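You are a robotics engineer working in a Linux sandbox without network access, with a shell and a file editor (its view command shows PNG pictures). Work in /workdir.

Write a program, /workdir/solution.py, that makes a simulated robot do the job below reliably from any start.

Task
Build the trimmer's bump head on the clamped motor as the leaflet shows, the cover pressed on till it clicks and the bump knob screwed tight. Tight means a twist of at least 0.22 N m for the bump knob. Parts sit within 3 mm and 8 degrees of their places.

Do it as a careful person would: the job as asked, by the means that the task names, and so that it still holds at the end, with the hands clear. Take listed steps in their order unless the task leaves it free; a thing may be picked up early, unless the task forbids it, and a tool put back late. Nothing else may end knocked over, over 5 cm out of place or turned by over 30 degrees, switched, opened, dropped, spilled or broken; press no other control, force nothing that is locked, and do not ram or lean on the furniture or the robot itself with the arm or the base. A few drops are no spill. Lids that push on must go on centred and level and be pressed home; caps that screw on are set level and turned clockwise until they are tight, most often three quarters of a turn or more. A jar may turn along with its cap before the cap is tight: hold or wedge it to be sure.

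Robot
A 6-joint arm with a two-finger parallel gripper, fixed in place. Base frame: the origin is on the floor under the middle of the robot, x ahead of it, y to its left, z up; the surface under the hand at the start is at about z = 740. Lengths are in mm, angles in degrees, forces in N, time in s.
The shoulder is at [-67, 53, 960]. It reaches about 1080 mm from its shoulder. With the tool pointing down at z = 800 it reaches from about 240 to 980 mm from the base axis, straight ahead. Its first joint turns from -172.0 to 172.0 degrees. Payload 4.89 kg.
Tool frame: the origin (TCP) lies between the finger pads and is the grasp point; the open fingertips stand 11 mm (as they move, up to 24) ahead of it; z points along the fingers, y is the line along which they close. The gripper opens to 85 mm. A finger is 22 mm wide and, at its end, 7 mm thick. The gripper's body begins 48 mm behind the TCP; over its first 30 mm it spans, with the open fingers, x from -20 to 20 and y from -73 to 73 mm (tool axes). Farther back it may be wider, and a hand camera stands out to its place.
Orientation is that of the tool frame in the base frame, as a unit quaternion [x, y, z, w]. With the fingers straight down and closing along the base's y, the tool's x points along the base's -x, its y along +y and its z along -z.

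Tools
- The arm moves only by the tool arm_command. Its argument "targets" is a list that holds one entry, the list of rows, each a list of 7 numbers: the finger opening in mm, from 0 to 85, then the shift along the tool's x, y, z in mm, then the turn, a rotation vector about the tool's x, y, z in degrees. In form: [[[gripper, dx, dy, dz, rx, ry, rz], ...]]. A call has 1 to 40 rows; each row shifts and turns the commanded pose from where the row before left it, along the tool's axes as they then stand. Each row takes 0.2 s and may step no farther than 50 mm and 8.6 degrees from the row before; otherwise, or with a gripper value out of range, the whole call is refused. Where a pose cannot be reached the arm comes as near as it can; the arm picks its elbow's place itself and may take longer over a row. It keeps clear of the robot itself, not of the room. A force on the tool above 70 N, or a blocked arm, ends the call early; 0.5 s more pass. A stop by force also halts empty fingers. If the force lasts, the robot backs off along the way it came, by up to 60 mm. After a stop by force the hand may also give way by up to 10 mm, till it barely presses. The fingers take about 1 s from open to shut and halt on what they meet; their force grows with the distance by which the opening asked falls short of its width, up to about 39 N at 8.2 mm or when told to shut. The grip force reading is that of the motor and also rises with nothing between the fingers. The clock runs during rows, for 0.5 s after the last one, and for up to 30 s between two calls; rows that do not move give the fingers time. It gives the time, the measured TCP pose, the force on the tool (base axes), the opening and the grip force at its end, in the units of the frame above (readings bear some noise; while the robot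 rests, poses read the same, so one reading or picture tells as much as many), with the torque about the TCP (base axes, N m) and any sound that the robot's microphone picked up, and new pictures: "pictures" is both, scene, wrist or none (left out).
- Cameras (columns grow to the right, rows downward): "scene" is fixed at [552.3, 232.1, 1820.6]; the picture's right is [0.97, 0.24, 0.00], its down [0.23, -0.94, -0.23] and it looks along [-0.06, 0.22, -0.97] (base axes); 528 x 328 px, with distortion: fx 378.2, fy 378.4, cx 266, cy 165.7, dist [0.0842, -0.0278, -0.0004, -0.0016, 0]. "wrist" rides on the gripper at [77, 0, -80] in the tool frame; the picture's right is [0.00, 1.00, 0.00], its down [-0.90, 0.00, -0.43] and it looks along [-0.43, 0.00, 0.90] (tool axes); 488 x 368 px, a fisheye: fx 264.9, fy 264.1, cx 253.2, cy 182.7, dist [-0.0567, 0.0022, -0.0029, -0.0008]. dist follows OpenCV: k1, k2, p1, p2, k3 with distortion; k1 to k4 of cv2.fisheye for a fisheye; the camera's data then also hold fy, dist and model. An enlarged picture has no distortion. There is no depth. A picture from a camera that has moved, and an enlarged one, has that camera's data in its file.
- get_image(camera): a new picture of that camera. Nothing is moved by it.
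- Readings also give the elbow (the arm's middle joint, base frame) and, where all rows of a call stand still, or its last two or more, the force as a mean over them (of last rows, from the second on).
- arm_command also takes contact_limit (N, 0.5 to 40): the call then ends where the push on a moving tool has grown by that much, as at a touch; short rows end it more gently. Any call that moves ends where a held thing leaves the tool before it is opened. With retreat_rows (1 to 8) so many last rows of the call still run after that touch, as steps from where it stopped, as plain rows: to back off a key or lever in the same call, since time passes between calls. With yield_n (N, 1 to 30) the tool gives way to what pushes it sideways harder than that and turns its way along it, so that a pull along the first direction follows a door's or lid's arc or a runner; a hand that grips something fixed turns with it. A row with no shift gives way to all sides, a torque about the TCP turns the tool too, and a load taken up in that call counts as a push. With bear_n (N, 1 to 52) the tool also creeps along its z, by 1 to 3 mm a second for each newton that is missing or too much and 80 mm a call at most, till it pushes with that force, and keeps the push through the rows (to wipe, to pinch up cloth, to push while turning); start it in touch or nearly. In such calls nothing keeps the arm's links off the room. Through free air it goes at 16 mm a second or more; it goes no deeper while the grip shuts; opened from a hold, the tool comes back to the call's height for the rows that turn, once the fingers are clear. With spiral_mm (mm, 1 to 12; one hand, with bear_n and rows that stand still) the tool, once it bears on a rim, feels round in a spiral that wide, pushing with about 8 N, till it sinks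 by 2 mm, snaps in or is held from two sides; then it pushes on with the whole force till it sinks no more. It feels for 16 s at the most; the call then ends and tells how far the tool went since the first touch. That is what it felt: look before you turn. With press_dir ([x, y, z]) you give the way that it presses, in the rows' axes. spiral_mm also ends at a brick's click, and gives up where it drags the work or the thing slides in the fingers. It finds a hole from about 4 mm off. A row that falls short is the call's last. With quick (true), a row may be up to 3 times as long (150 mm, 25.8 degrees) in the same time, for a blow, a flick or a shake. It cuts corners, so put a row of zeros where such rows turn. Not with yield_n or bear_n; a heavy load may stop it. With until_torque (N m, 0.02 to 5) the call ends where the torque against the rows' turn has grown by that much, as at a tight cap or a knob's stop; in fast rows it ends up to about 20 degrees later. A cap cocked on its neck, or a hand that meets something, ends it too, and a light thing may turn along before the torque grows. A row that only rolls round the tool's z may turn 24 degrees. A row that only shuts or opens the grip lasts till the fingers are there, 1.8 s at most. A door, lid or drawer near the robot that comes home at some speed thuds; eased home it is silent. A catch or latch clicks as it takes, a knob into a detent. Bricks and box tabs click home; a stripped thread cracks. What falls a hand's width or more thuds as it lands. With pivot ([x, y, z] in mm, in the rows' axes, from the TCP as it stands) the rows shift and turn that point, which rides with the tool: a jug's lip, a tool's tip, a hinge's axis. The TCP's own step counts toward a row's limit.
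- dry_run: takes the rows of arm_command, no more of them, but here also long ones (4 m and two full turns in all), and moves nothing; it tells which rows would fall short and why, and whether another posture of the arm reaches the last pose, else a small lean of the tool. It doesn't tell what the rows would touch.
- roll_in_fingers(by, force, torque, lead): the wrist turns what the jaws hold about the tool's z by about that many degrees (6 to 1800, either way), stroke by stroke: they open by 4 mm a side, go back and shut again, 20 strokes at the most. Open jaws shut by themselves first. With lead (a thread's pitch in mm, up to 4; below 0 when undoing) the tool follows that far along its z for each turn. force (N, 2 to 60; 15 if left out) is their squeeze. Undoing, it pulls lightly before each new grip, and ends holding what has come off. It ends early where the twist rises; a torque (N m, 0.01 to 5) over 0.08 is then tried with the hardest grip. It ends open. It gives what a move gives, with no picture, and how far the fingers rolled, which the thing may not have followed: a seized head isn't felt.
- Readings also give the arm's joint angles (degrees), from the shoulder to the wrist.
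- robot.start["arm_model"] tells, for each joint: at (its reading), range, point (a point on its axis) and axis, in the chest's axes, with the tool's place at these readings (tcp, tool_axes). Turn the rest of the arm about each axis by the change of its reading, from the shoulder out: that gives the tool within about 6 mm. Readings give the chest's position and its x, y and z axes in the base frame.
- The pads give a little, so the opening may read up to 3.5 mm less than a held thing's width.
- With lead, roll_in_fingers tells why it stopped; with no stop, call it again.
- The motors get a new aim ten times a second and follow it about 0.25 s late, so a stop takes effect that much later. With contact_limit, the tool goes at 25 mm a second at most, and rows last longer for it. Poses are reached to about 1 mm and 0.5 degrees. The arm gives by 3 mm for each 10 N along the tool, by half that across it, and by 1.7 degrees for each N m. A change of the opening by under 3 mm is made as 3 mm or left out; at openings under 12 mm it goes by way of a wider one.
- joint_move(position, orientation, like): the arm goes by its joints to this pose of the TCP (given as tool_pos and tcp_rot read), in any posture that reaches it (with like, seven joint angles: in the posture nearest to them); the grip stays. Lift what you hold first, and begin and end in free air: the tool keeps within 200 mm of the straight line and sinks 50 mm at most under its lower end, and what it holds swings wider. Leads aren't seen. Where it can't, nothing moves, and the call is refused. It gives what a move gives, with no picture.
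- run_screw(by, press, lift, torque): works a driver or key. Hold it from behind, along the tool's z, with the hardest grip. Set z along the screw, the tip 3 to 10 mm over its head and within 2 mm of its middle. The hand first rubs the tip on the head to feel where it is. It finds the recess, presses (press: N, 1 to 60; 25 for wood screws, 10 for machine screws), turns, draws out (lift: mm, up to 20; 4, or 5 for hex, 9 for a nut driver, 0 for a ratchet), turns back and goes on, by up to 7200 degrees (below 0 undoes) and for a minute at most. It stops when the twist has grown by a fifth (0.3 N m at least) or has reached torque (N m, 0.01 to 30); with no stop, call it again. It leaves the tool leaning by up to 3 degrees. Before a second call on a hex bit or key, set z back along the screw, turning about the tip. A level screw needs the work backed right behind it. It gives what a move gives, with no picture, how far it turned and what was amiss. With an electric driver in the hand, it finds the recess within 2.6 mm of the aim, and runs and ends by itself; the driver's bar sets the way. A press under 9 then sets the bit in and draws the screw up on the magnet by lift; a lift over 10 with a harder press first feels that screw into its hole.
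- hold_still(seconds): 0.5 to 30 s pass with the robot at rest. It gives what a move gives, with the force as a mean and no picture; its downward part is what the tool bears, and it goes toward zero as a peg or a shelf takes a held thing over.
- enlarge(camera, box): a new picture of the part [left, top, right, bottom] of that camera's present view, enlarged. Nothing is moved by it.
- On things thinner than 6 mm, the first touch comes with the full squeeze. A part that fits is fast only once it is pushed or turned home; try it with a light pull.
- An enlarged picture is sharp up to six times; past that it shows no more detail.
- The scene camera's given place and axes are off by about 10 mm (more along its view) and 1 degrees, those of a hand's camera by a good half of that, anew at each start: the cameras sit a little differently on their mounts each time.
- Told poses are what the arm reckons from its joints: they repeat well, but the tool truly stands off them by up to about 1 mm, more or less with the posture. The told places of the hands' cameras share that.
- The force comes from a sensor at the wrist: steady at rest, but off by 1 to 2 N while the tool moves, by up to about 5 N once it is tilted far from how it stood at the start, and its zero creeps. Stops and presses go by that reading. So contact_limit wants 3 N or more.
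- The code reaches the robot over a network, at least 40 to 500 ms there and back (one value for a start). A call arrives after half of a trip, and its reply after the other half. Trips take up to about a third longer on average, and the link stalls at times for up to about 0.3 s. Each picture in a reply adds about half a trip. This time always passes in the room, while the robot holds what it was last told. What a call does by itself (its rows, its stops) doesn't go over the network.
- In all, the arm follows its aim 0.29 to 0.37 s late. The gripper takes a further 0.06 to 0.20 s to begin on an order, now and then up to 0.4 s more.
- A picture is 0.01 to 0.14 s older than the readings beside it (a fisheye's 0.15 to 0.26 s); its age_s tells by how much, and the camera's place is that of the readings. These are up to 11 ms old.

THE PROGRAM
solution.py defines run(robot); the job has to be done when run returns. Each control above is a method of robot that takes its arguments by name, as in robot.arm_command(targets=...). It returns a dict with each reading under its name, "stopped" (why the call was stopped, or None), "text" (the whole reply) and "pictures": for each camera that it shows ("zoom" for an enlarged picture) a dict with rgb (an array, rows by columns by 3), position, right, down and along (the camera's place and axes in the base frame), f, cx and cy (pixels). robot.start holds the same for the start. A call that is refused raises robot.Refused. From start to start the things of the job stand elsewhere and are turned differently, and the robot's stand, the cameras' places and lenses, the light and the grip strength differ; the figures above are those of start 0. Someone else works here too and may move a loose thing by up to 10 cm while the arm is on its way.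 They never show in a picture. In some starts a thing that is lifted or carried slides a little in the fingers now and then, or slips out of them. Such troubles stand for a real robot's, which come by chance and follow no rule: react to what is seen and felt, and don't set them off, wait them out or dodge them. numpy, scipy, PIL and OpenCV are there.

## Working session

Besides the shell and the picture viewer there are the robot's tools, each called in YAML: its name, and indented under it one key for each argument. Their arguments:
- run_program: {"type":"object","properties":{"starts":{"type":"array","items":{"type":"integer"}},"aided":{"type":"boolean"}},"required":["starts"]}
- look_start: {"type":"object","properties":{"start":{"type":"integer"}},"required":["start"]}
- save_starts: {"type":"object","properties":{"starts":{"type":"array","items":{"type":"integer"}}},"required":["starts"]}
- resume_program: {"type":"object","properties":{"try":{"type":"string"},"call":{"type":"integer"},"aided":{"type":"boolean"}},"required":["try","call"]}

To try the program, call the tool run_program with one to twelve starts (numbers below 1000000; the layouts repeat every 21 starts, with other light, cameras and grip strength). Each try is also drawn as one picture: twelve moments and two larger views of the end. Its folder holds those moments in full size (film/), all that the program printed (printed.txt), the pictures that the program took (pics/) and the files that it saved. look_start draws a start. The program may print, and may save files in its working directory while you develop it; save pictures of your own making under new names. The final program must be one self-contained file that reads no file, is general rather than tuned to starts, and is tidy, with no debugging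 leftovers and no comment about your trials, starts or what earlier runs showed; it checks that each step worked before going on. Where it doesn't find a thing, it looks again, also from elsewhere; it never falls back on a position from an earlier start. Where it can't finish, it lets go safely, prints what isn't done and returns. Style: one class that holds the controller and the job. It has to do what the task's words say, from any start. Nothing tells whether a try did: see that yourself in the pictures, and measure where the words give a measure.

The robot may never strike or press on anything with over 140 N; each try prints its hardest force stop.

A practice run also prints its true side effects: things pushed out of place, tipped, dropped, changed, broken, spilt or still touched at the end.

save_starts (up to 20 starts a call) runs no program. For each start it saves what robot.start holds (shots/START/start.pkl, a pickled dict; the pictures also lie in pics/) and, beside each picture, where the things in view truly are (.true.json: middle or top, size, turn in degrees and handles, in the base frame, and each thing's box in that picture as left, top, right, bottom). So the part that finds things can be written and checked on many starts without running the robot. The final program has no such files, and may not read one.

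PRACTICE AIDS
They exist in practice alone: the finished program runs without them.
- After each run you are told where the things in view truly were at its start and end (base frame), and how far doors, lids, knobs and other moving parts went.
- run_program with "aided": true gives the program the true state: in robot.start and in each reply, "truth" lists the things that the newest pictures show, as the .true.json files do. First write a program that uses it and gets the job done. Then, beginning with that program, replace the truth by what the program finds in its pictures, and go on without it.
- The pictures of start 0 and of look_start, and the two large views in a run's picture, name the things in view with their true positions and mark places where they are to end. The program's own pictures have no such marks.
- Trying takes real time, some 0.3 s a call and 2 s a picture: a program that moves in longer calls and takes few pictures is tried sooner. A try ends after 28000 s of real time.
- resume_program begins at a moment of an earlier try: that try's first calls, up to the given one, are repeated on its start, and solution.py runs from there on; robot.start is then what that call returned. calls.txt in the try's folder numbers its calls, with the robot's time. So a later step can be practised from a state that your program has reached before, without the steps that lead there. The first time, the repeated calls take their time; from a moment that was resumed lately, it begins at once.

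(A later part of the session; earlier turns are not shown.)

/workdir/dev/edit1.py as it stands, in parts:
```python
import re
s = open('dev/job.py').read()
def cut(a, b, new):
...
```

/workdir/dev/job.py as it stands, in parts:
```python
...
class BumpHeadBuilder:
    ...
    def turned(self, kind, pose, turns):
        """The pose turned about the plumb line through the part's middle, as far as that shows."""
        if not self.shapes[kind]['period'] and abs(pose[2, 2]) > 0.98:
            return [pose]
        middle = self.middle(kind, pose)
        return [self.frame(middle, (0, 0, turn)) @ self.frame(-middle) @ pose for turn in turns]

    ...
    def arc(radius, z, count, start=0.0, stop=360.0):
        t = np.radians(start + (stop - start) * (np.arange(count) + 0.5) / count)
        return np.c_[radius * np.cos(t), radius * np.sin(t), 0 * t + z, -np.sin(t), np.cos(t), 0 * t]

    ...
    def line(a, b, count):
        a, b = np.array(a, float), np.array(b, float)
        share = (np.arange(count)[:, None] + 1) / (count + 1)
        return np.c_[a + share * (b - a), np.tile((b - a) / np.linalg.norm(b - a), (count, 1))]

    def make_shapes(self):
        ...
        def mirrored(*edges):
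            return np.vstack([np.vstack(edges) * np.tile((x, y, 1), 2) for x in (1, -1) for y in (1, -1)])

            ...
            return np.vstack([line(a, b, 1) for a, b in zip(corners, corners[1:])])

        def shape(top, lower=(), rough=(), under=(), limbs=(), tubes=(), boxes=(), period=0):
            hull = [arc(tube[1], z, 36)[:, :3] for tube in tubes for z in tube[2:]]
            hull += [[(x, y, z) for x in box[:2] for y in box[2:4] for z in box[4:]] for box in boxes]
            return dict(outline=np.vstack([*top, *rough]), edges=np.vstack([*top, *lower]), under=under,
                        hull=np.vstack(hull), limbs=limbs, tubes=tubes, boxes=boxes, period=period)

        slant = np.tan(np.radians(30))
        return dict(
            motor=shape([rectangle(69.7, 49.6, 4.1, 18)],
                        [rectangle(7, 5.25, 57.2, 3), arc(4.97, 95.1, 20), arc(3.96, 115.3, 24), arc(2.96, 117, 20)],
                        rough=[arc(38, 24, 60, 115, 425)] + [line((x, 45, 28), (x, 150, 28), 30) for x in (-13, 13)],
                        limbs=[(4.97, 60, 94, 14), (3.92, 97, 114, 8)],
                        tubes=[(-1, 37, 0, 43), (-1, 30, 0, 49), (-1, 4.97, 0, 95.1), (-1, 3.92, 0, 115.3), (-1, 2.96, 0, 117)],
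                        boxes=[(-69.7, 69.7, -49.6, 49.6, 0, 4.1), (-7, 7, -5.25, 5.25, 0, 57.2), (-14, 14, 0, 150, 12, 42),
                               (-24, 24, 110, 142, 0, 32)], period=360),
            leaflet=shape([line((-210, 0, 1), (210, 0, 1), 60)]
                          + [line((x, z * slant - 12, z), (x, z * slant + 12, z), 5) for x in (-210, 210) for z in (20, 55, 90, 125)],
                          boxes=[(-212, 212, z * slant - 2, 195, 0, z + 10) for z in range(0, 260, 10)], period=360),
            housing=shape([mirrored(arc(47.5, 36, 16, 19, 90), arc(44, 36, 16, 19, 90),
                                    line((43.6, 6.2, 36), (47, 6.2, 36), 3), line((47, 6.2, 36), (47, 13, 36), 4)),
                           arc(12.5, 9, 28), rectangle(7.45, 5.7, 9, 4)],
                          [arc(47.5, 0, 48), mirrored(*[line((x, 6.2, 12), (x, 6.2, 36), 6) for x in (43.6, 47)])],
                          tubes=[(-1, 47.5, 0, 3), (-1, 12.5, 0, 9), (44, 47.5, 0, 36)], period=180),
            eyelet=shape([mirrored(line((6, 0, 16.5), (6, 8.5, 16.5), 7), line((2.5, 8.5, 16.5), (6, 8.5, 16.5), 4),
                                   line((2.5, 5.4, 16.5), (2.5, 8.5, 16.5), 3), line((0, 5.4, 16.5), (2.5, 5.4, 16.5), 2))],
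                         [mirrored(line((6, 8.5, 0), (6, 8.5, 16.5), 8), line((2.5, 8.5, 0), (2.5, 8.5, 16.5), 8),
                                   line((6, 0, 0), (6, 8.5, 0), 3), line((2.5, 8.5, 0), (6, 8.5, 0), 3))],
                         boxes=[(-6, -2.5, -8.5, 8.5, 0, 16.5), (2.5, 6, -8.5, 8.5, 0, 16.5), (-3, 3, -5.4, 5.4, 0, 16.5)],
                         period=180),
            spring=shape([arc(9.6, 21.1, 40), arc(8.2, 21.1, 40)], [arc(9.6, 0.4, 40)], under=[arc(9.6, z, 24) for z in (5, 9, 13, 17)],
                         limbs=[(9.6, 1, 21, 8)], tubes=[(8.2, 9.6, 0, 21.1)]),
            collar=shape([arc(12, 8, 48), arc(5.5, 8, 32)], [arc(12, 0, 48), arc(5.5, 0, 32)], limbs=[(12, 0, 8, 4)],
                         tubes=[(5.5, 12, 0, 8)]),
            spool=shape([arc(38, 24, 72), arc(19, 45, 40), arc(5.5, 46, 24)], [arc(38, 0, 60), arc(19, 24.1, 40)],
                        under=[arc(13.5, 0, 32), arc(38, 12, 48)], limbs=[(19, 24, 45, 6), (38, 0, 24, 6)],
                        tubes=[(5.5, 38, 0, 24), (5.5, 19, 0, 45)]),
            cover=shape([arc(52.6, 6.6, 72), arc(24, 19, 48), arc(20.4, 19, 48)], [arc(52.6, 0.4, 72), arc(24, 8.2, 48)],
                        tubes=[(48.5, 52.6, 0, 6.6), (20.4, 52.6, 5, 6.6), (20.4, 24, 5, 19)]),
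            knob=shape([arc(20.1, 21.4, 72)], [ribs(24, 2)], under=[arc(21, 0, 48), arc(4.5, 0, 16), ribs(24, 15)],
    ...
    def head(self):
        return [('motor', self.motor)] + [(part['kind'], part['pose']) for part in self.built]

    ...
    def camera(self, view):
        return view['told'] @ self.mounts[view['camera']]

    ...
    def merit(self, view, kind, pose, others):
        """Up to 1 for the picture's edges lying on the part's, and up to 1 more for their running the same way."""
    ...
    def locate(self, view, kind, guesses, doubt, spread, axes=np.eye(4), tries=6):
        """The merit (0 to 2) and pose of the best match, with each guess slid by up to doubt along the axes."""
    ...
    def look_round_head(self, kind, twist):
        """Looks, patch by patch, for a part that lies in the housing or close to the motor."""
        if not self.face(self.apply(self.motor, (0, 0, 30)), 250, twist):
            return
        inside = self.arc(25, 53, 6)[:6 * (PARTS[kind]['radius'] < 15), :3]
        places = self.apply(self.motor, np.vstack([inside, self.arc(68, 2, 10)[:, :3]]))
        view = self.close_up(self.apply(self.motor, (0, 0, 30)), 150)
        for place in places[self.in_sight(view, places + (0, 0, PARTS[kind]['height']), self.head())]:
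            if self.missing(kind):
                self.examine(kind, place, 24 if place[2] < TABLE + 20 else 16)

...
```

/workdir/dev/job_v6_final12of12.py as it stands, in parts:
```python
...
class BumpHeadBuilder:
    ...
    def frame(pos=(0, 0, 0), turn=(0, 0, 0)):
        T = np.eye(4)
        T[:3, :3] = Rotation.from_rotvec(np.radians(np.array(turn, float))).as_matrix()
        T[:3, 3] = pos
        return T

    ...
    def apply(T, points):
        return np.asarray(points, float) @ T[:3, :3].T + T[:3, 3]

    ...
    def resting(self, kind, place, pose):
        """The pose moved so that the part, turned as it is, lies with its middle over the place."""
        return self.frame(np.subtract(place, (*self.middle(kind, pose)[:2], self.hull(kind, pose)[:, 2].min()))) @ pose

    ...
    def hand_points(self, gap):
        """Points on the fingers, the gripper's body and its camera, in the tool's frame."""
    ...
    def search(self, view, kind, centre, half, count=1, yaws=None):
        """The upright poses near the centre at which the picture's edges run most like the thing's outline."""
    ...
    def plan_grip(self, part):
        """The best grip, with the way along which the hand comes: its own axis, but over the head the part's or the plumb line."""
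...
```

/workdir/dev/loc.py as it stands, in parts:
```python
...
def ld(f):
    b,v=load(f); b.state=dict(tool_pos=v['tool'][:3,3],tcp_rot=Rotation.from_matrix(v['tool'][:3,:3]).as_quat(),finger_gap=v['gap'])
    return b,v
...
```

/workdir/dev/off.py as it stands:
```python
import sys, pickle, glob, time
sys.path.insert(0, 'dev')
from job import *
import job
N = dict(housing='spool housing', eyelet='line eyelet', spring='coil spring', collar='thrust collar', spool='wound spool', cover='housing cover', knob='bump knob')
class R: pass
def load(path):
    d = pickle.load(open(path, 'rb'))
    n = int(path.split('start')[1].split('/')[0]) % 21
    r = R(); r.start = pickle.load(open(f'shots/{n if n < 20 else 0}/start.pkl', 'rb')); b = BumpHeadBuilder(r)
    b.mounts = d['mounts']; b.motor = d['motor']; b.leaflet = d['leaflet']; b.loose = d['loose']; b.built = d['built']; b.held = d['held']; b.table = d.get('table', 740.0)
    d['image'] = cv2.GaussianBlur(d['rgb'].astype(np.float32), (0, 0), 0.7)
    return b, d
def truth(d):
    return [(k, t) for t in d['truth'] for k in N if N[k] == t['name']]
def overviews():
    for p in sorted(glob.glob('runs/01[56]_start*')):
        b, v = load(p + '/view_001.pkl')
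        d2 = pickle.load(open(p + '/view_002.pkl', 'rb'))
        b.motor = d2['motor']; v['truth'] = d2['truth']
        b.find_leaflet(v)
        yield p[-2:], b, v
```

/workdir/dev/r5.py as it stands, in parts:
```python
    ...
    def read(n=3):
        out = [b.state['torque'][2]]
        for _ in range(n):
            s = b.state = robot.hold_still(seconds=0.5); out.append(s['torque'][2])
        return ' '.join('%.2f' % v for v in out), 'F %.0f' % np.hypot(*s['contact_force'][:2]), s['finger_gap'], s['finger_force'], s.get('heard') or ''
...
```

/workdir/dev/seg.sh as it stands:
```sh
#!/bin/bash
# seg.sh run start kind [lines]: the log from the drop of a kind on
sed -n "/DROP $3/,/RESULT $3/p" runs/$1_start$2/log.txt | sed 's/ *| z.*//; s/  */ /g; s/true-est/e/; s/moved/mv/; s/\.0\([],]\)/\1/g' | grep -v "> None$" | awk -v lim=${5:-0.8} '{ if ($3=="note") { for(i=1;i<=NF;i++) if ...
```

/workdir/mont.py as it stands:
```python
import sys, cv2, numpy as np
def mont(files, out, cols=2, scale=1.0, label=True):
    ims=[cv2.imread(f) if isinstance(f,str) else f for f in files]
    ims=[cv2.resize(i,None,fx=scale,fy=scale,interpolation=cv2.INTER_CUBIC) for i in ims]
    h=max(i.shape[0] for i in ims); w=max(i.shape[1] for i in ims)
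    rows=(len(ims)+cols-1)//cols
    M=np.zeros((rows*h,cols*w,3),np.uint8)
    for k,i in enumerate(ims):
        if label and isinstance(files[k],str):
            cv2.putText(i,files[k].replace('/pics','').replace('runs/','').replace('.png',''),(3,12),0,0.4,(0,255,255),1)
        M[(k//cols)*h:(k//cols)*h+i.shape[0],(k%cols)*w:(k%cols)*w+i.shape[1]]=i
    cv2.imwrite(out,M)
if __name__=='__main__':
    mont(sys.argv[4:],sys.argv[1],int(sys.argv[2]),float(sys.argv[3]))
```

View /workdir/v/a.png

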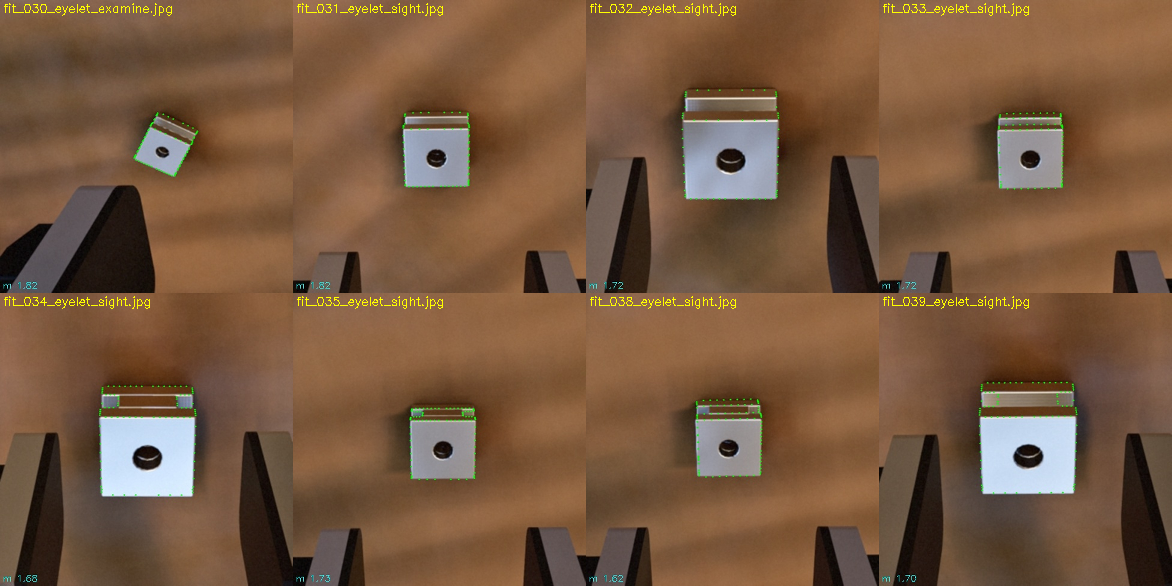

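```bash
cd /workdir; export OMP_NUM_THREADS=1 OPENBLAS_NUM_THREADS=1; cat > dev/t30.py <<'E'
from loc import *
b,v=ld('runs/030_start100/view_033.pkl')
print(v['clutter'] is None, b.shoulder, v['shoulder']); b.shoulder=v['shoulder']
for place in ((746,310),(600,300)):
  for spin in (0,90):
    for yaw in (0,45,90,135):
        part=dict(kind='eyelet',pose=b.resting('eyelet',(*place,b.table),b.frame(turn=(0,0,yaw))@b.frame(turn=(0,90,0))@b.frame(turn=(0,0,spin))))
        t0=time.time(); g=b.plan_grip(part); T=part['pose']@g['pose']
        I=b.inv(g['pose'])
        print(place,spin,yaw,'%.1fs'%(time.time()-t0),'room %.1f width %.1f wide %.0f cost %.0f tooltilt %.0f'%(g['room'],g['width'],g['wide'],g['cost'],np.degrees(np.arccos(-T[2,2]))),'slant %.0f'%np.degrees(np.arctan2(I[0,2],-I[2,2])), 'tipz %.1f'%(b.apply(T,b.hand_points(g['wide']))[:,2].min()-b.table))
E
python3 dev/t30.py
```

```text
False [6.0e+01 2.0e-01 9.6e+02] [5.990e+01 1.000e-01 9.601e+02]
(746, 310) 0 0 0.0s room 47.6 width 17.0 wide 30 cost 21 tooltilt 0 slant -90 tipz 1.7
(746, 310) 0 45 0.0s room 47.6 width 17.0 wide 30 cost 21 tooltilt 0 slant -90 tipz 1.7
(746, 310) 0 90 0.0s room 27.0 width 17.0 wide 30 cost 15 tooltilt 0 slant 90 tipz 1.7
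(746, 310) 0 135 0.0s room 29.6 width 17.0 wide 30 cost 15 tooltilt 0 slant 90 tipz 1.7
(746, 310) 90 0 0.1s room 50.2 width 12.0 wide 25 cost 19 tooltilt 10 slant -80 tipz 2.0
(746, 310) 90 45 0.0s room 42.7 width 12.0 wide 25 cost 19 tooltilt 10 slant -80 tipz 2.0
(746, 310) 90 90 0.0s room 11.3 width 12.0 wide 25 cost 13 tooltilt 10 slant 80 tipz 2.0
(746, 310) 90 135 0.0s room 14.4 width 12.0 wide 25 cost 13 tooltilt 10 slant 80 tipz 2.0
(600, 300) 0 0 0.1s room 6.0 width 16.5 wide 30 cost 25 tooltilt 0 slant 90 tipz 1.7
(600, 300) 0 45 0.0s room 9.7 width 17.0 wide 30 cost 21 tooltilt 0 slant -90 tipz 1.7
(600, 300) 0 90 0.0s room 4.2 width 17.0 wide 30 cost 15 tooltilt 0 slant 90 tipz 1.7
(600, 300) 0 135 0.1s room 11.2 width 16.5 wide 30 cost 25 tooltilt 0 slant 90 tipz 1.7
(600, 300) 90 0 0.2s room 6.0 width 16.5 wide 30 cost 25 tooltilt 0 slant 90 tipz 4.2
(600, 300) 90 45 0.1s room 6.4 width 12.0 wide 25 cost 19 tooltilt 10 slant -80 tipz 2.0
(600, 300) 90 90 0.1s room 4.2 width 12.0 wide 25 cost 15 tooltilt 0 slant 90 tipz 3.8
(600, 300) 90 135 0.1s room 3.8 width 12.0 wide 18 cost 19 tooltilt 40 slant 50 tipz 0.9
```

```bash
cd /workdir/runs; python3 ../mont.py ../v/a.png 5 0.62 030_start99/fit_06[1-5]* 030_start94/fit_03[0-3]* 030_start101/fit_047* 030_start102/fit_07[4-7]* 030_start102/fit_132*; ls 030_start99/fit_0[3-5]*examine* | wc -l
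```

```text
27
```

View /workdir/v/a.png

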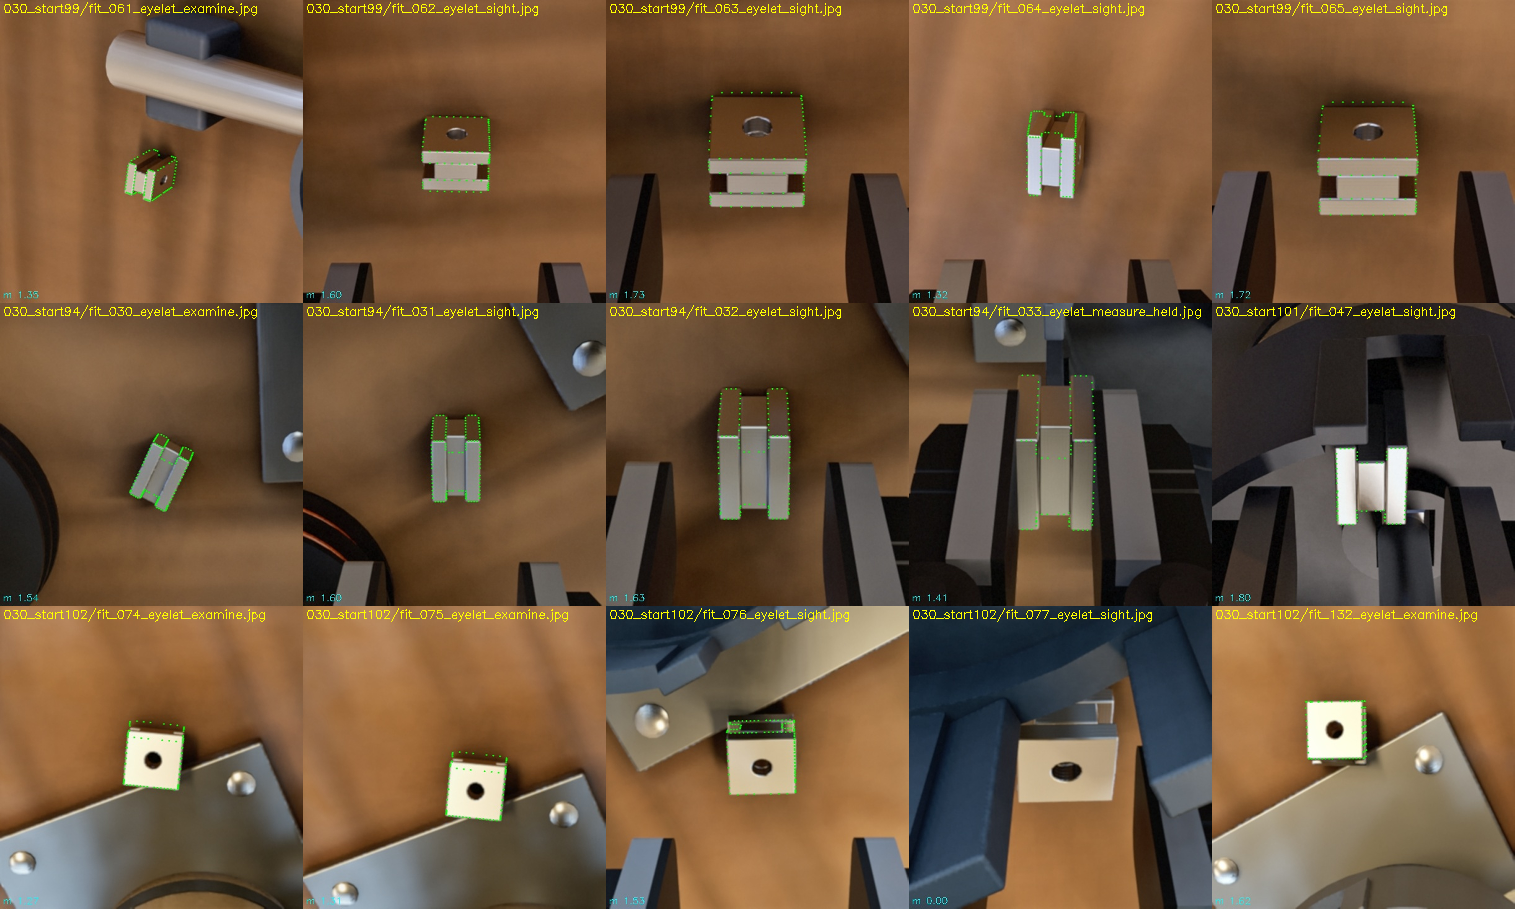

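```bash
cd /workdir; dev/seg.sh 030 95 cover 14 0.9; dev/seg.sh 030 98 eyelet 14 0.95;  dev/seg.sh 030 98 spring 24 0.8; dev/seg.sh 030 96 spool 30 0.95; cd runs; ls 030_start95/fit_*cover* | head -8; python3 ../mont.py ../v/a.png 4 0.75 $(ls 030_start95/fit_*cover* | sed -n '3,6p') $(ls 030_start97/fit_*cover* | sed -n '3,6p')
```

```text
#300 DROP cover d 61
#303 LANDED cover v64 r 180 z 8 tilt 180 [-179. 8.]
#306 note take_stock cover v65 m 1.46 tilt 0 [528, 717, 750] e [4.3, 0.1, -1.3] tilt 180 yaw 80.0
#307 note examine cover v66 m 1.17 tilt 2 [534, 720, 751] e [-2.2, -2.9, -1.6] tilt 180 yaw 80.0
#308 note examine cover v67 m 1.09 tilt 3 [535, 715, 750] e [-3, 1.9, -1.3] tilt 180 yaw 80.0
#310 note take_stock cover v68 m 1.24 tilt 0 [532, 713, 750] e [0.5, 3.6, -1.3] tilt 180 yaw 80.0
#311 note examine cover v69 m 1.14 tilt 1 [532, 723, 750] e [0.5, -6, -1.4] tilt 180 yaw 80.0
#315 note examine cover v72 m 1.19 tilt 4 [656, 584, 815] e [-124.4, 132.7, -66.4] tilt 180 yaw 80.0
#324 note take_stock cover v79 m 1.32 tilt 0 [530, 719, 750] e [1.7, -1.7, -1.3] tilt 180 yaw 80.0
#325 note examine cover v80 m 1.28 tilt 0 [526, 720, 750] e [6, -2.8, -0.8] tilt 180 yaw 80.0
#329 sight cover v81 m 0.87 mv [7.6, -1.8, 0] tilt 0 e [-1.6, -1, -1.3] tilt 180 yaw 80.0
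#331 sight cover v82 m 0.95 mv [-0.1, 4.1, 0] tilt 0 e [-1.5, -5.1, -1.3] tilt 180 yaw 80.0
#333 sight cover v83 m 1.00 mv [0, -0.3, 0] tilt 0 e [-1.5, -4.8, -1.3] tilt 180 yaw 80.0
['stopped in row 1: the held thing left the tool'] [533.1, 723.4, 777.9] F [-0.2, -0.6, 2.3] gap 0.0
#172 DROP eyelet d 23
#175 LANDED eyelet v43 r 25 z 64 tilt 0 [-22. -12.]
#175 LANDED eyelet v43 r 47 z 71 tilt 0 [46. -2.]
#199 note examine eyelet v62 m 1.85 tilt 1 [629, 380, 800] e [0.3, -1, 2.7] tilt 0 yaw 28.0
#199 grip eyelet twist 84 lean 7 room -1.4 proper True
#203 sight eyelet v63 m 1.79 mv [-1.4, 0.6, -1.2] tilt 1 e [1.7, -1.6, 3.9] tilt 0 yaw 28.0
#203 grip eyelet twist 85 lean 6 room -1.6 proper True
#205 sight eyelet v64 m 1.67 mv [-1.8, 1, -2.9] tilt 9 e [1.5, -2.6, 4.8] tilt 10 yaw 29.0
['stopped in row 4: touch'] [621.2, 383.1, 838.6] F [-0.4, 0.3, 1.8] gap 24.4
#210 pick -> False
#221 note take_stock eyelet v72 m 1.08 tilt 0 [792, 468, 747] e [-106.8, -128.8, 62.5] tilt 0 yaw 135.0
#234 note examine eyelet v83 m 1.13 tilt 90 [634, 383, 801] e [-6, -4.2, 1.7] tilt 0 yaw 29.0
#235 note examine eyelet v84 m 1.83 tilt 1 [628, 380, 800] e [0.4, -0.8, 2.6] tilt 0 yaw 29.0
#235 grip eyelet twist 86 lean -7 room -1.4 proper True
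#398 DROP spring d 36
#401 LANDED spring v185 r 30 z 65 tilt 90 [17. 25.]
#412 note take_stock eyelet v193 m 0.92 tilt 0 [782, 482, 747] e [-97.4, -142.7, 62.5] tilt 0 yaw 135.0
#412 note take_stock eyelet v193 m 0.96 tilt 0 [779, 487, 747] e [-93.6, -148.1, 62.5] tilt 0 yaw 135.0
#423 note examine spring v202 m 1.34 tilt 92 [689, 382, 801] e [-5.5, -3.7, 3.5] tilt 90 yaw 118.0
#423 grip spring twist -0 lean -52 room -1.7 proper False
#426 sight spring v203 m 1.35 mv [-0, -0.7, -1.6] tilt 91 e [-5.5, -3, 5] tilt 90 yaw 118.0
#426 grip spring twist 86 lean 0 room 0.4 proper False
#430 sight spring v204 m 1.04 mv [-1, 1.5, 1] tilt 92 e [-4.4, -4.6, 4] tilt 90 yaw 118.0
['stopped in row 3: touch'] [687, 382.5, 842.4] F [0.1, 0, 0.6] gap 27.6
#434 pick -> False
#445 note take_stock eyelet v212 m 0.91 tilt 0 [748, 186, 747] e [-63.3, 153.2, 62.5] tilt 0 yaw 135.0
#456 note examine spring v221 m 1.18 tilt 90 [687, 380, 802] e [-4.2, -2.5, 2.3] tilt 90 yaw 118.0
#456 grip spring twist -2 lean -50 room -1.6 proper False
#459 sight spring v222 m 1.50 mv [-0.4, -0.1, -1.2] tilt 89 e [-3.8, -2.3, 3.4] tilt 90 yaw 118.0
#459 grip spring twist -4 lean -49 room -1.2 proper False
#461 sight spring v223 m 0.88 mv [4.5, 1.7, 0] tilt 89 e [-8.3, -4.1, 3.4] tilt 90 yaw 118.0
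#461 grip spring twist 82 lean -30 room 1.6 proper False
#465 sight spring v224 m 0.30 mv [-0.2, -1.3, -0.1] tilt 89 e [-8, -2.8, 3.4] tilt 90 yaw 118.0
#465 sight -> False
#465 pick -> False
#487 note examine spring v241 m 1.28 tilt 92 [684, 379, 801] e [-1, -0.6, 2.6] tilt 90 yaw 118.0
#487 grip spring twist -2 lean 32 room -1.6 proper False
#491 sight spring v242 m 0.91 mv [4.3, 0, 1.1] tilt 89 e [-5.3, -0.6, 1.5] tilt 90 yaw 118.0
#249 DROP spool d 16
#252 LANDED spool v52 r 32 z 103 tilt 77 [ 30. -10.]
#261 note examine spool v56 m 1.48 tilt 102 [416, 632, 811] e [13, -16.8, 32.2] tilt 77 yaw -120.0
#261 grip spool twist -78 lean -42 room -1.6 proper False
#264 sight spool v57 m 0.00 mv [19.5, -5.7, 0.7] tilt 102 e [-6.5, -11, 31.5] tilt 77 yaw -120.0
#264 sight -> False
#264 pick -> False
#273 note examine spool v61 m 1.49 tilt 102 [416, 632, 810] e [12.9, -17.1, 32.9] tilt 77 yaw -120.0
#273 grip spool twist -78 lean -42 room -1.4 proper False
#276 sight -> False
#276 pick -> False
#283 note examine spool v66 m 1.49 tilt 103 [417, 632, 810] e [11.9, -17.1, 33] tilt 77 yaw -120.0
["out of reach, approached as far as the arm can: row 7 (row 7: the arm would meet the robot's body"] [7.9, 357.2, 929.1] F [-0.7, 0.8, 0.2] gap 84.8
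["out of reach, approached as far as the arm can: row 1 (row 1: the arm would meet the robot's body"] [7.9, 357.7, 929.4] F [-0.6, 0.4, 0.3] gap 84.8
["out of reach, approached as far as the arm can: row 1 (row 1: the arm would meet the robot's body"] [7.9, 357.7, 929.4] F [-0.6, 0.6, 0.3] gap 84.8
["out of reach, approached as far as the arm can: row 1 (row 1: the arm would meet the robot's body"] [7.9, 357.7, 929.4] F [-0.9, 0.6, 0.3] gap 84.8
["out of reach, approached as far as the arm can: row 1 (row 1: the arm would meet the robot's body"] [7.7, 357.8, 930.6] F [-0.6, 0.4, 0.2] gap 84.8
#408 note examine spool v128 m 1.25 tilt 101 [413, 627, 812] e [15.5, -12, 30.5] tilt 77 yaw -120.0
RESULT spool FAILED TimeoutError('call limit')
030_start95/fit_062_cover_sight.jpg
030_start95/fit_063_cover_sight.jpg
030_start95/fit_066_cover_examine.jpg
030_start95/fit_067_cover_examine.jpg
030_start95/fit_069_cover_examine.jpg
030_start95/fit_070_cover_examine.jpg
030_start95/fit_071_cover_examine.jpg
030_start95/fit_072_cover_examine.jpg
```

View /workdir/v/a.png

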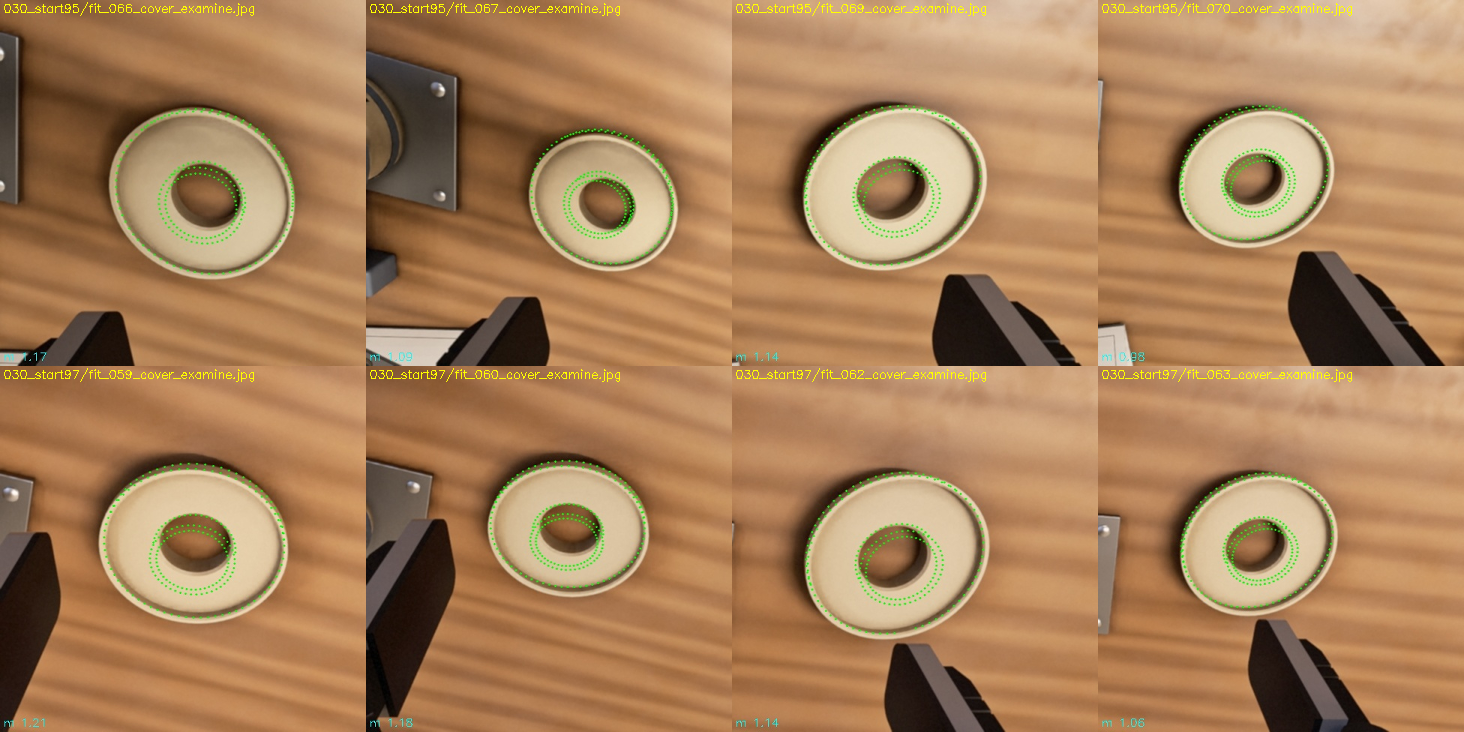

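```bash
cd /workdir/runs; python3 ../mont.py ../v/a.png 4 0.75 030_start96/fit_05[67]* 030_start96/fit_061* 030_start96/fit_128* 030_start98/fit_20[234]* 030_start98/fit_222*
```

```text
(no output)
```

View /workdir/v/a.png

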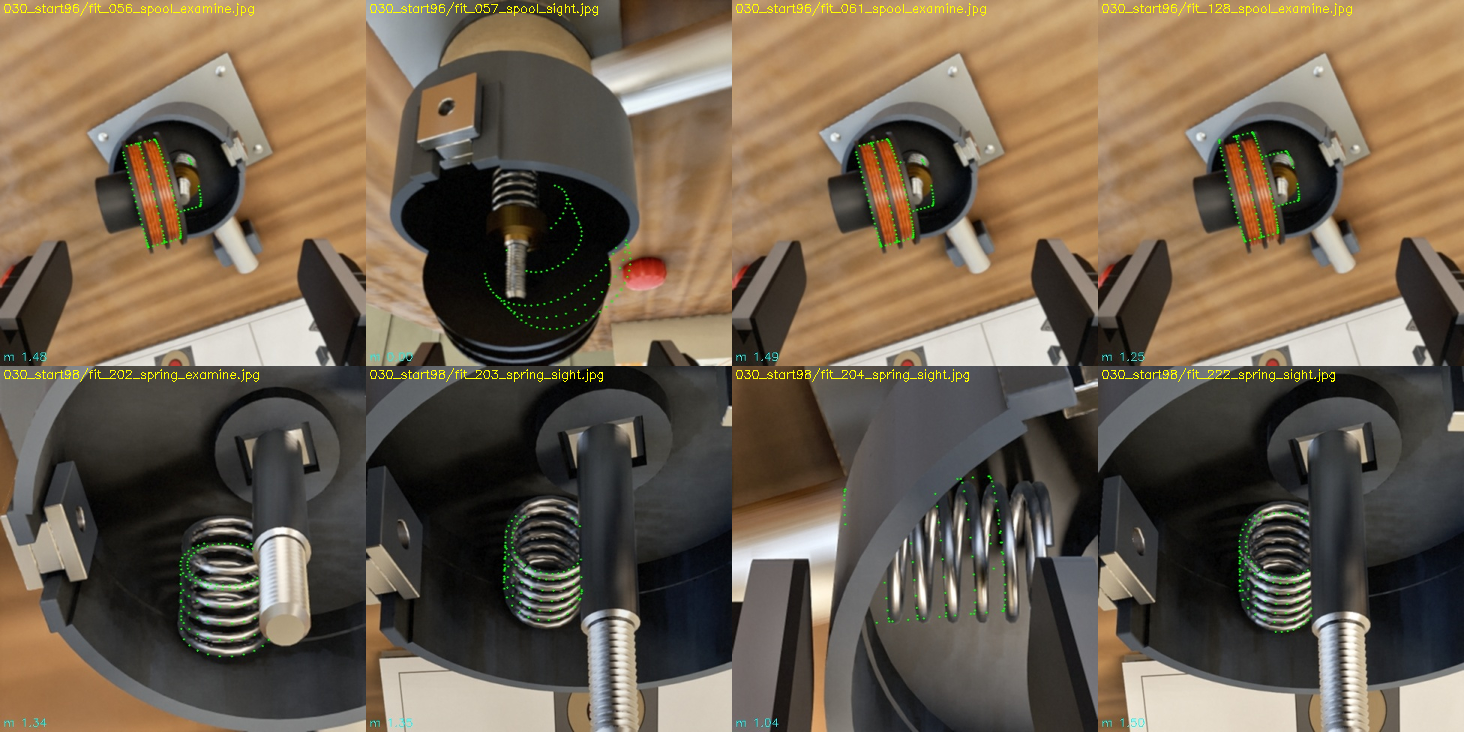

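```bash
cd /workdir; python3 - <<'E'
import glob,re,numpy as np
rows=[]
for p in sorted(glob.glob('runs/0*_start*/log.txt')):
    if p.split('/')[1][:3] not in ('018','019','020','029','030'): continue
    L=open(p).read().split('\n')
    mot=[re.search(r'at \[([-\d.]+) ([-\d.]+)',l) for l in L if 'motor q' in l]
    if not mot: continue
    mot=np.array([float(mot[0][1]),float(mot[0][2])])
    for i,l in enumerate(L):
        if 'left the tool' in l:
            kind=None
            for m in L[i::-1]:
                k=re.search(r'(sight|measure_held) (\w+) v',m)
                if k: kind=k[2]; break
            pos=np.array(eval(re.search(r'\] (\[[-\d., ]+\]) F',l)[1]))
            if kind=='cover' and pos[2]<780: continue
            rows.append((kind,round(np.hypot(*(pos[:2]-mot))),round(pos[2]-740)))
for k in sorted(set(r[0] for r in rows)): print(k,sorted(r[1:] for r in rows if r[0]==k))
E
```

```text
collar [(50, 132), (102, 90), (138, 82), (163, 51)]
cover [(57, 167), (87, 146), (94, 137), (271, 88), (289, 56), (322, 55), (353, 127), (382, 55)]
eyelet [(53, 138), (55, 138), (71, 125), (120, 87), (128, 56)]
housing [(111, 136), (165, 104), (197, 104)]
knob [(19, 97), (143, 82), (162, 82), (243, 51), (246, 51), (272, 82)]
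spool [(61, 170), (73, 156), (114, 124), (136, 105), (234, 107)]
spring [(168, 57)]
```

```bash
cd /workdir; cat dev/t16.py; python3 - <<'E'
import re
s=open('dev/job.py').read()
old=s[s.index("            eyelet=shape([mirrored(line((6, 0, 16.5)"):s.index("            spring=shape(")]
new='''            eyelet=shape([mirrored(line((6, 0, 16.5), (6, 8.5, 16.5), 7), line((2.5, 8.5, 16.5), (6, 8.5, 16.5), 4),
                                   line((2.5, 5.4, 16.5), (2.5, 8.5, 16.5), 3), line((0, 5.4, 16.5), (2.5, 5.4, 16.5), 2))],
                         [mirrored(line((6, 8.5, 0), (6, 8.5, 16.5), 8), line((2.5, 8.5, 0), (2.5, 8.5, 16.5), 8),
                                   line((6, 0, 0), (6, 8.5, 0), 3), line((2.5, 8.5, 0), (6, 8.5, 0), 3))],
                         under=[mirrored(line((2.5, 0, 0), (2.5, 8.5, 0), 4), line((2.5, 0, 16.5), (2.5, 5.4, 16.5), 3),
                                         line((0, 5.4, 0), (2.5, 5.4, 0), 2)), *bores], boxes=eyelet, period=180),
            web=shape([mirrored(*[line((0, 5.4, z), (2.2, 5.4, z), 6) for z in (0, 16.5)])], boxes=eyelet),
'''
s=s.replace(old,new)
s=s.replace('''        slant = np.tan(np.radians(30))
''','''        slant = np.tan(np.radians(30))
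        eyelet = [(-6, -2.5, -8.5, 8.5, 0, 16.5), (2.5, 6, -8.5, 8.5, 0, 16.5), (-3, 3, -5.4, 5.4, 0, 16.5)]
        bores = [arc(2.6, x, 16)[:, (2, 0, 1, 5, 3, 4)] + (0, 0, 8.25, 0, 0, 0) for x in (-6, 6)]
''')
s=s.replace("tubes=[(-1, 47.5, 0, 3), (-1, 12.5, 0, 9)","tubes=[(-1, 47.5, 0, 5), (-1, 12.5, 0, 9)")
s=s.replace("self.arc(25, 53, 6)","self.arc(25, 55, 6)")
open('dev/job.py','w').write(s)
E
cat > dev/t31.py <<'E'
from loc import *
import re
def cases(runs,kind,tag):
    for p in sorted(sum([glob.glob('runs/%s_start*'%r) for r in runs],[])):
        for f in sorted(glob.glob(p+'/fit_*_%s_%s.jpg'%(kind,tag))):
            n=f.split('fit_')[1][:3]
            yield p[5:]+'/'+n, *ld(p+'/view_%s.pkl'%n)
def aim(b,v):
    c=b.camera(v); h,w=v['image'].shape[:2]
    return c[:3,3], c[:3,:3]@np.array([(w/2-v['centre'][0])/v['f'],(h/2-v['centre'][1])/v['f'],1])
def target(b,v,kind):
    o,d=aim(b,v); d=d/np.linalg.norm(d)
    T=[t for k,t in truth(v) if k==kind]
    return min(T,key=lambda t:np.linalg.norm(np.cross(np.array(t['centre'])-o,d))) if T else None
if __name__=='__main__':
  for n,b,v in cases(sys.argv[1:],'eyelet','sight'):
    t=target(b,v,'eyelet')
    if t is None or t['centre'][2]<747.4 or not (t['tilt']<3 or abs(t['tilt']-90)<3 or t['tilt']>177): continue
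    place=np.array(t['centre'])-(0,0,8.25)
    if place[2]<744: place[2]=b.table
    m,P=b.locate(v,'eyelet',b.turned('eyelet',b.frame(place),range(-84,91,6)),(8,8,0),(2,2,0,0,0,4))
    if P is None: continue
    Q=P@b.frame((0,8.25,8.25),(90,0,0))
    a,c=(b.merit(v,'web',T,b.head()) for T in (P,Q))
    print(n,'tilt',t['tilt'],'dist %.0f m %.2f  web up %.2f end %.2f diff %.2f'%(np.linalg.norm(b.camera(v)[:3,3]-place),m,a,c,a-c),flush=True)
E
export OMP_NUM_THREADS=1 OPENBLAS_NUM_THREADS=1; nproc; for r in 018 019 020 029 030; do python3 dev/t31.py $r > v/web_$r.txt & done; wait; cat v/web_*.txt | awk '$3!=90' | sort -k14 -g | head -12; cat v/web_*.txt | wc -l;  cat v/web_*.txt | awk '$3>80 && $3<100'
```

```text
# re-score saved sight / in-hand / inspect views with the present code
from loc import *
import re
np.set_printoptions(suppress=True, precision=1, linewidth=200)
class Fake(BumpHeadBuilder):
    def close_up(self,*a): return self.v
    def face(self,*a): self.n=getattr(self,'n',0)+1; return self.n==1
    def locate(self,*a,**k):
        self.res=super().locate(*a,**k); return self.res
def cases(kind,tag,runs='018'):
    for f in sorted(glob.glob('runs/%s_start*/fit_*_%s_%s*.jpg'%(runs,kind,tag))):
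        vf=f.split('fit_')[0]+'view_%s.pkl'%f.split('fit_')[1][:3]
        b,v=ld(vf); b.__class__=Fake; b.v=v
        yield vf.split('start')[1].replace('/view_0',':')[:-4],b,v
def run1(b,v,kind,tag):
    if tag=='sight':
        part=(b.listed(kind) or [None])[0]
        if part is None: return None
        b.forget(part)
        b.sight(part,22)
    elif tag=='measure_held': b.measure_held()
    else:
        b.inspect(kind,b.seat_of(*STEPS[len(b.built)]))
    m,pose=b.res
    ts=[t for t in v['truth'] if t['name']==N[kind]]
    e=min([np.array(t['centre'])-b.middle(kind,pose) for t in ts]+[np.full(3,99.)],key=np.linalg.norm) if pose is not None else np.full(3,99.)
    return m,pose,e
if __name__=='__main__':
  for kind in sys.argv[1].split(','):
    for tag in ('sight','measure_held','inspect'):
        out=[]
        for name,b,v in cases(kind,tag):
            r=run1(b,v,kind,tag)
            if r: out.append((r[0],name,r[2]))
        E=np.array([o[2] for o in out if np.linalg.norm(o[2])<6])
        print(kind,tag,' '.join('%.2f'%o[0] for o in sorted(out,key=lambda o:o[0])[:6]),'med %.2f'%np.median([o[0] for o in out]),'| worst',[o[1] for o in sorted(out,key=lambda o:o[0])[:3]],'err mean',E.mean(0),'sd',E.std(0))
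1
019_start71/066 tilt 0 dist 133 m 0.51  web up -0.21 end -0.25 diff 0.03
019_start71/026 tilt 0 dist 195 m 1.82  web up 1.78 end 1.14 diff 0.64
029_start92/031 tilt 0 dist 193 m 1.89  web up 1.93 end 1.23 diff 0.70
030_start98/040 tilt 0 dist 155 m 1.81  web up 1.99 end 1.28 diff 0.70
030_start99/067 tilt 0 dist 156 m 1.81  web up 1.92 end 1.07 diff 0.85
030_start99/065 tilt 0 dist 155 m 1.90  web up 1.99 end 1.08 diff 0.91
020_start78/031 tilt 0 dist 200 m 1.81  web up 1.97 end 1.05 diff 0.92
029_start92/035 tilt 0 dist 185 m 1.86  web up 1.98 end 0.94 diff 1.04
019_start70/075 tilt 180 dist 143 m 1.56  web up 1.31 end 0.26 diff 1.05
019_start72/036 tilt 0 dist 136 m 1.82  web up 1.95 end 0.88 diff 1.06
019_start72/035 tilt 0 dist 175 m 1.87  web up 1.93 end 0.80 diff 1.13
029_start92/036 tilt 0 dist 149 m 1.83  web up 1.98 end 0.85 diff 1.14
228
019_start71/036 tilt 90 dist 196 m 1.65  web up -0.49 end 0.65 diff -1.14
019_start71/037 tilt 90 dist 150 m 1.53  web up -0.26 end 0.00 diff -0.26
019_start71/038 tilt 90 dist 189 m 1.57  web up -0.23 end 0.92 diff -1.16
019_start71/039 tilt 90 dist 155 m 1.69  web up -0.26 end 0.74 diff -0.99
019_start71/040 tilt 90 dist 192 m 1.59  web up -0.40 end 0.70 diff -1.10
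019_start71/041 tilt 90 dist 162 m 1.58  web up 0.41 end 1.60 diff -1.19
019_start71/042 tilt 90 dist 218 m 1.60  web up -0.22 end 0.83 diff -1.05
019_start71/043 tilt 90 dist 208 m 1.44  web up 0.34 end 1.46 diff -1.12
019_start71/044 tilt 90 dist 156 m 1.64  web up 0.68 end 1.88 diff -1.20
030_start94/031 tilt 90 dist 194 m 1.60  web up -0.45 end 1.80 diff -2.26
030_start94/032 tilt 90 dist 156 m 1.61  web up -0.33 end 1.60 diff -1.93
030_start94/035 tilt 90 dist 194 m 1.62  web up -0.50 end 1.77 diff -2.27
030_start94/036 tilt 90 dist 156 m 1.72  web up -0.24 end 1.64 diff -1.88
030_start94/039 tilt 90 dist 195 m 1.57  web up -0.46 end 1.56 diff -2.02
030_start94/040 tilt 90 dist 156 m 1.77  web up -0.35 end 1.94 diff -2.28
030_start99/115 tilt 90 dist 205 m 0.86  web up 0.01 end 1.49 diff -1.47
030_start99/116 tilt 90 dist 148 m 0.68  web up -0.13 end 0.00 diff -0.13
030_start99/150 tilt 90 dist 208 m 0.78  web up 0.20 end 1.99 diff -1.80
030_start99/151 tilt 90 dist 147 m 0.70  web up -0.33 end 0.00 diff -0.33
```

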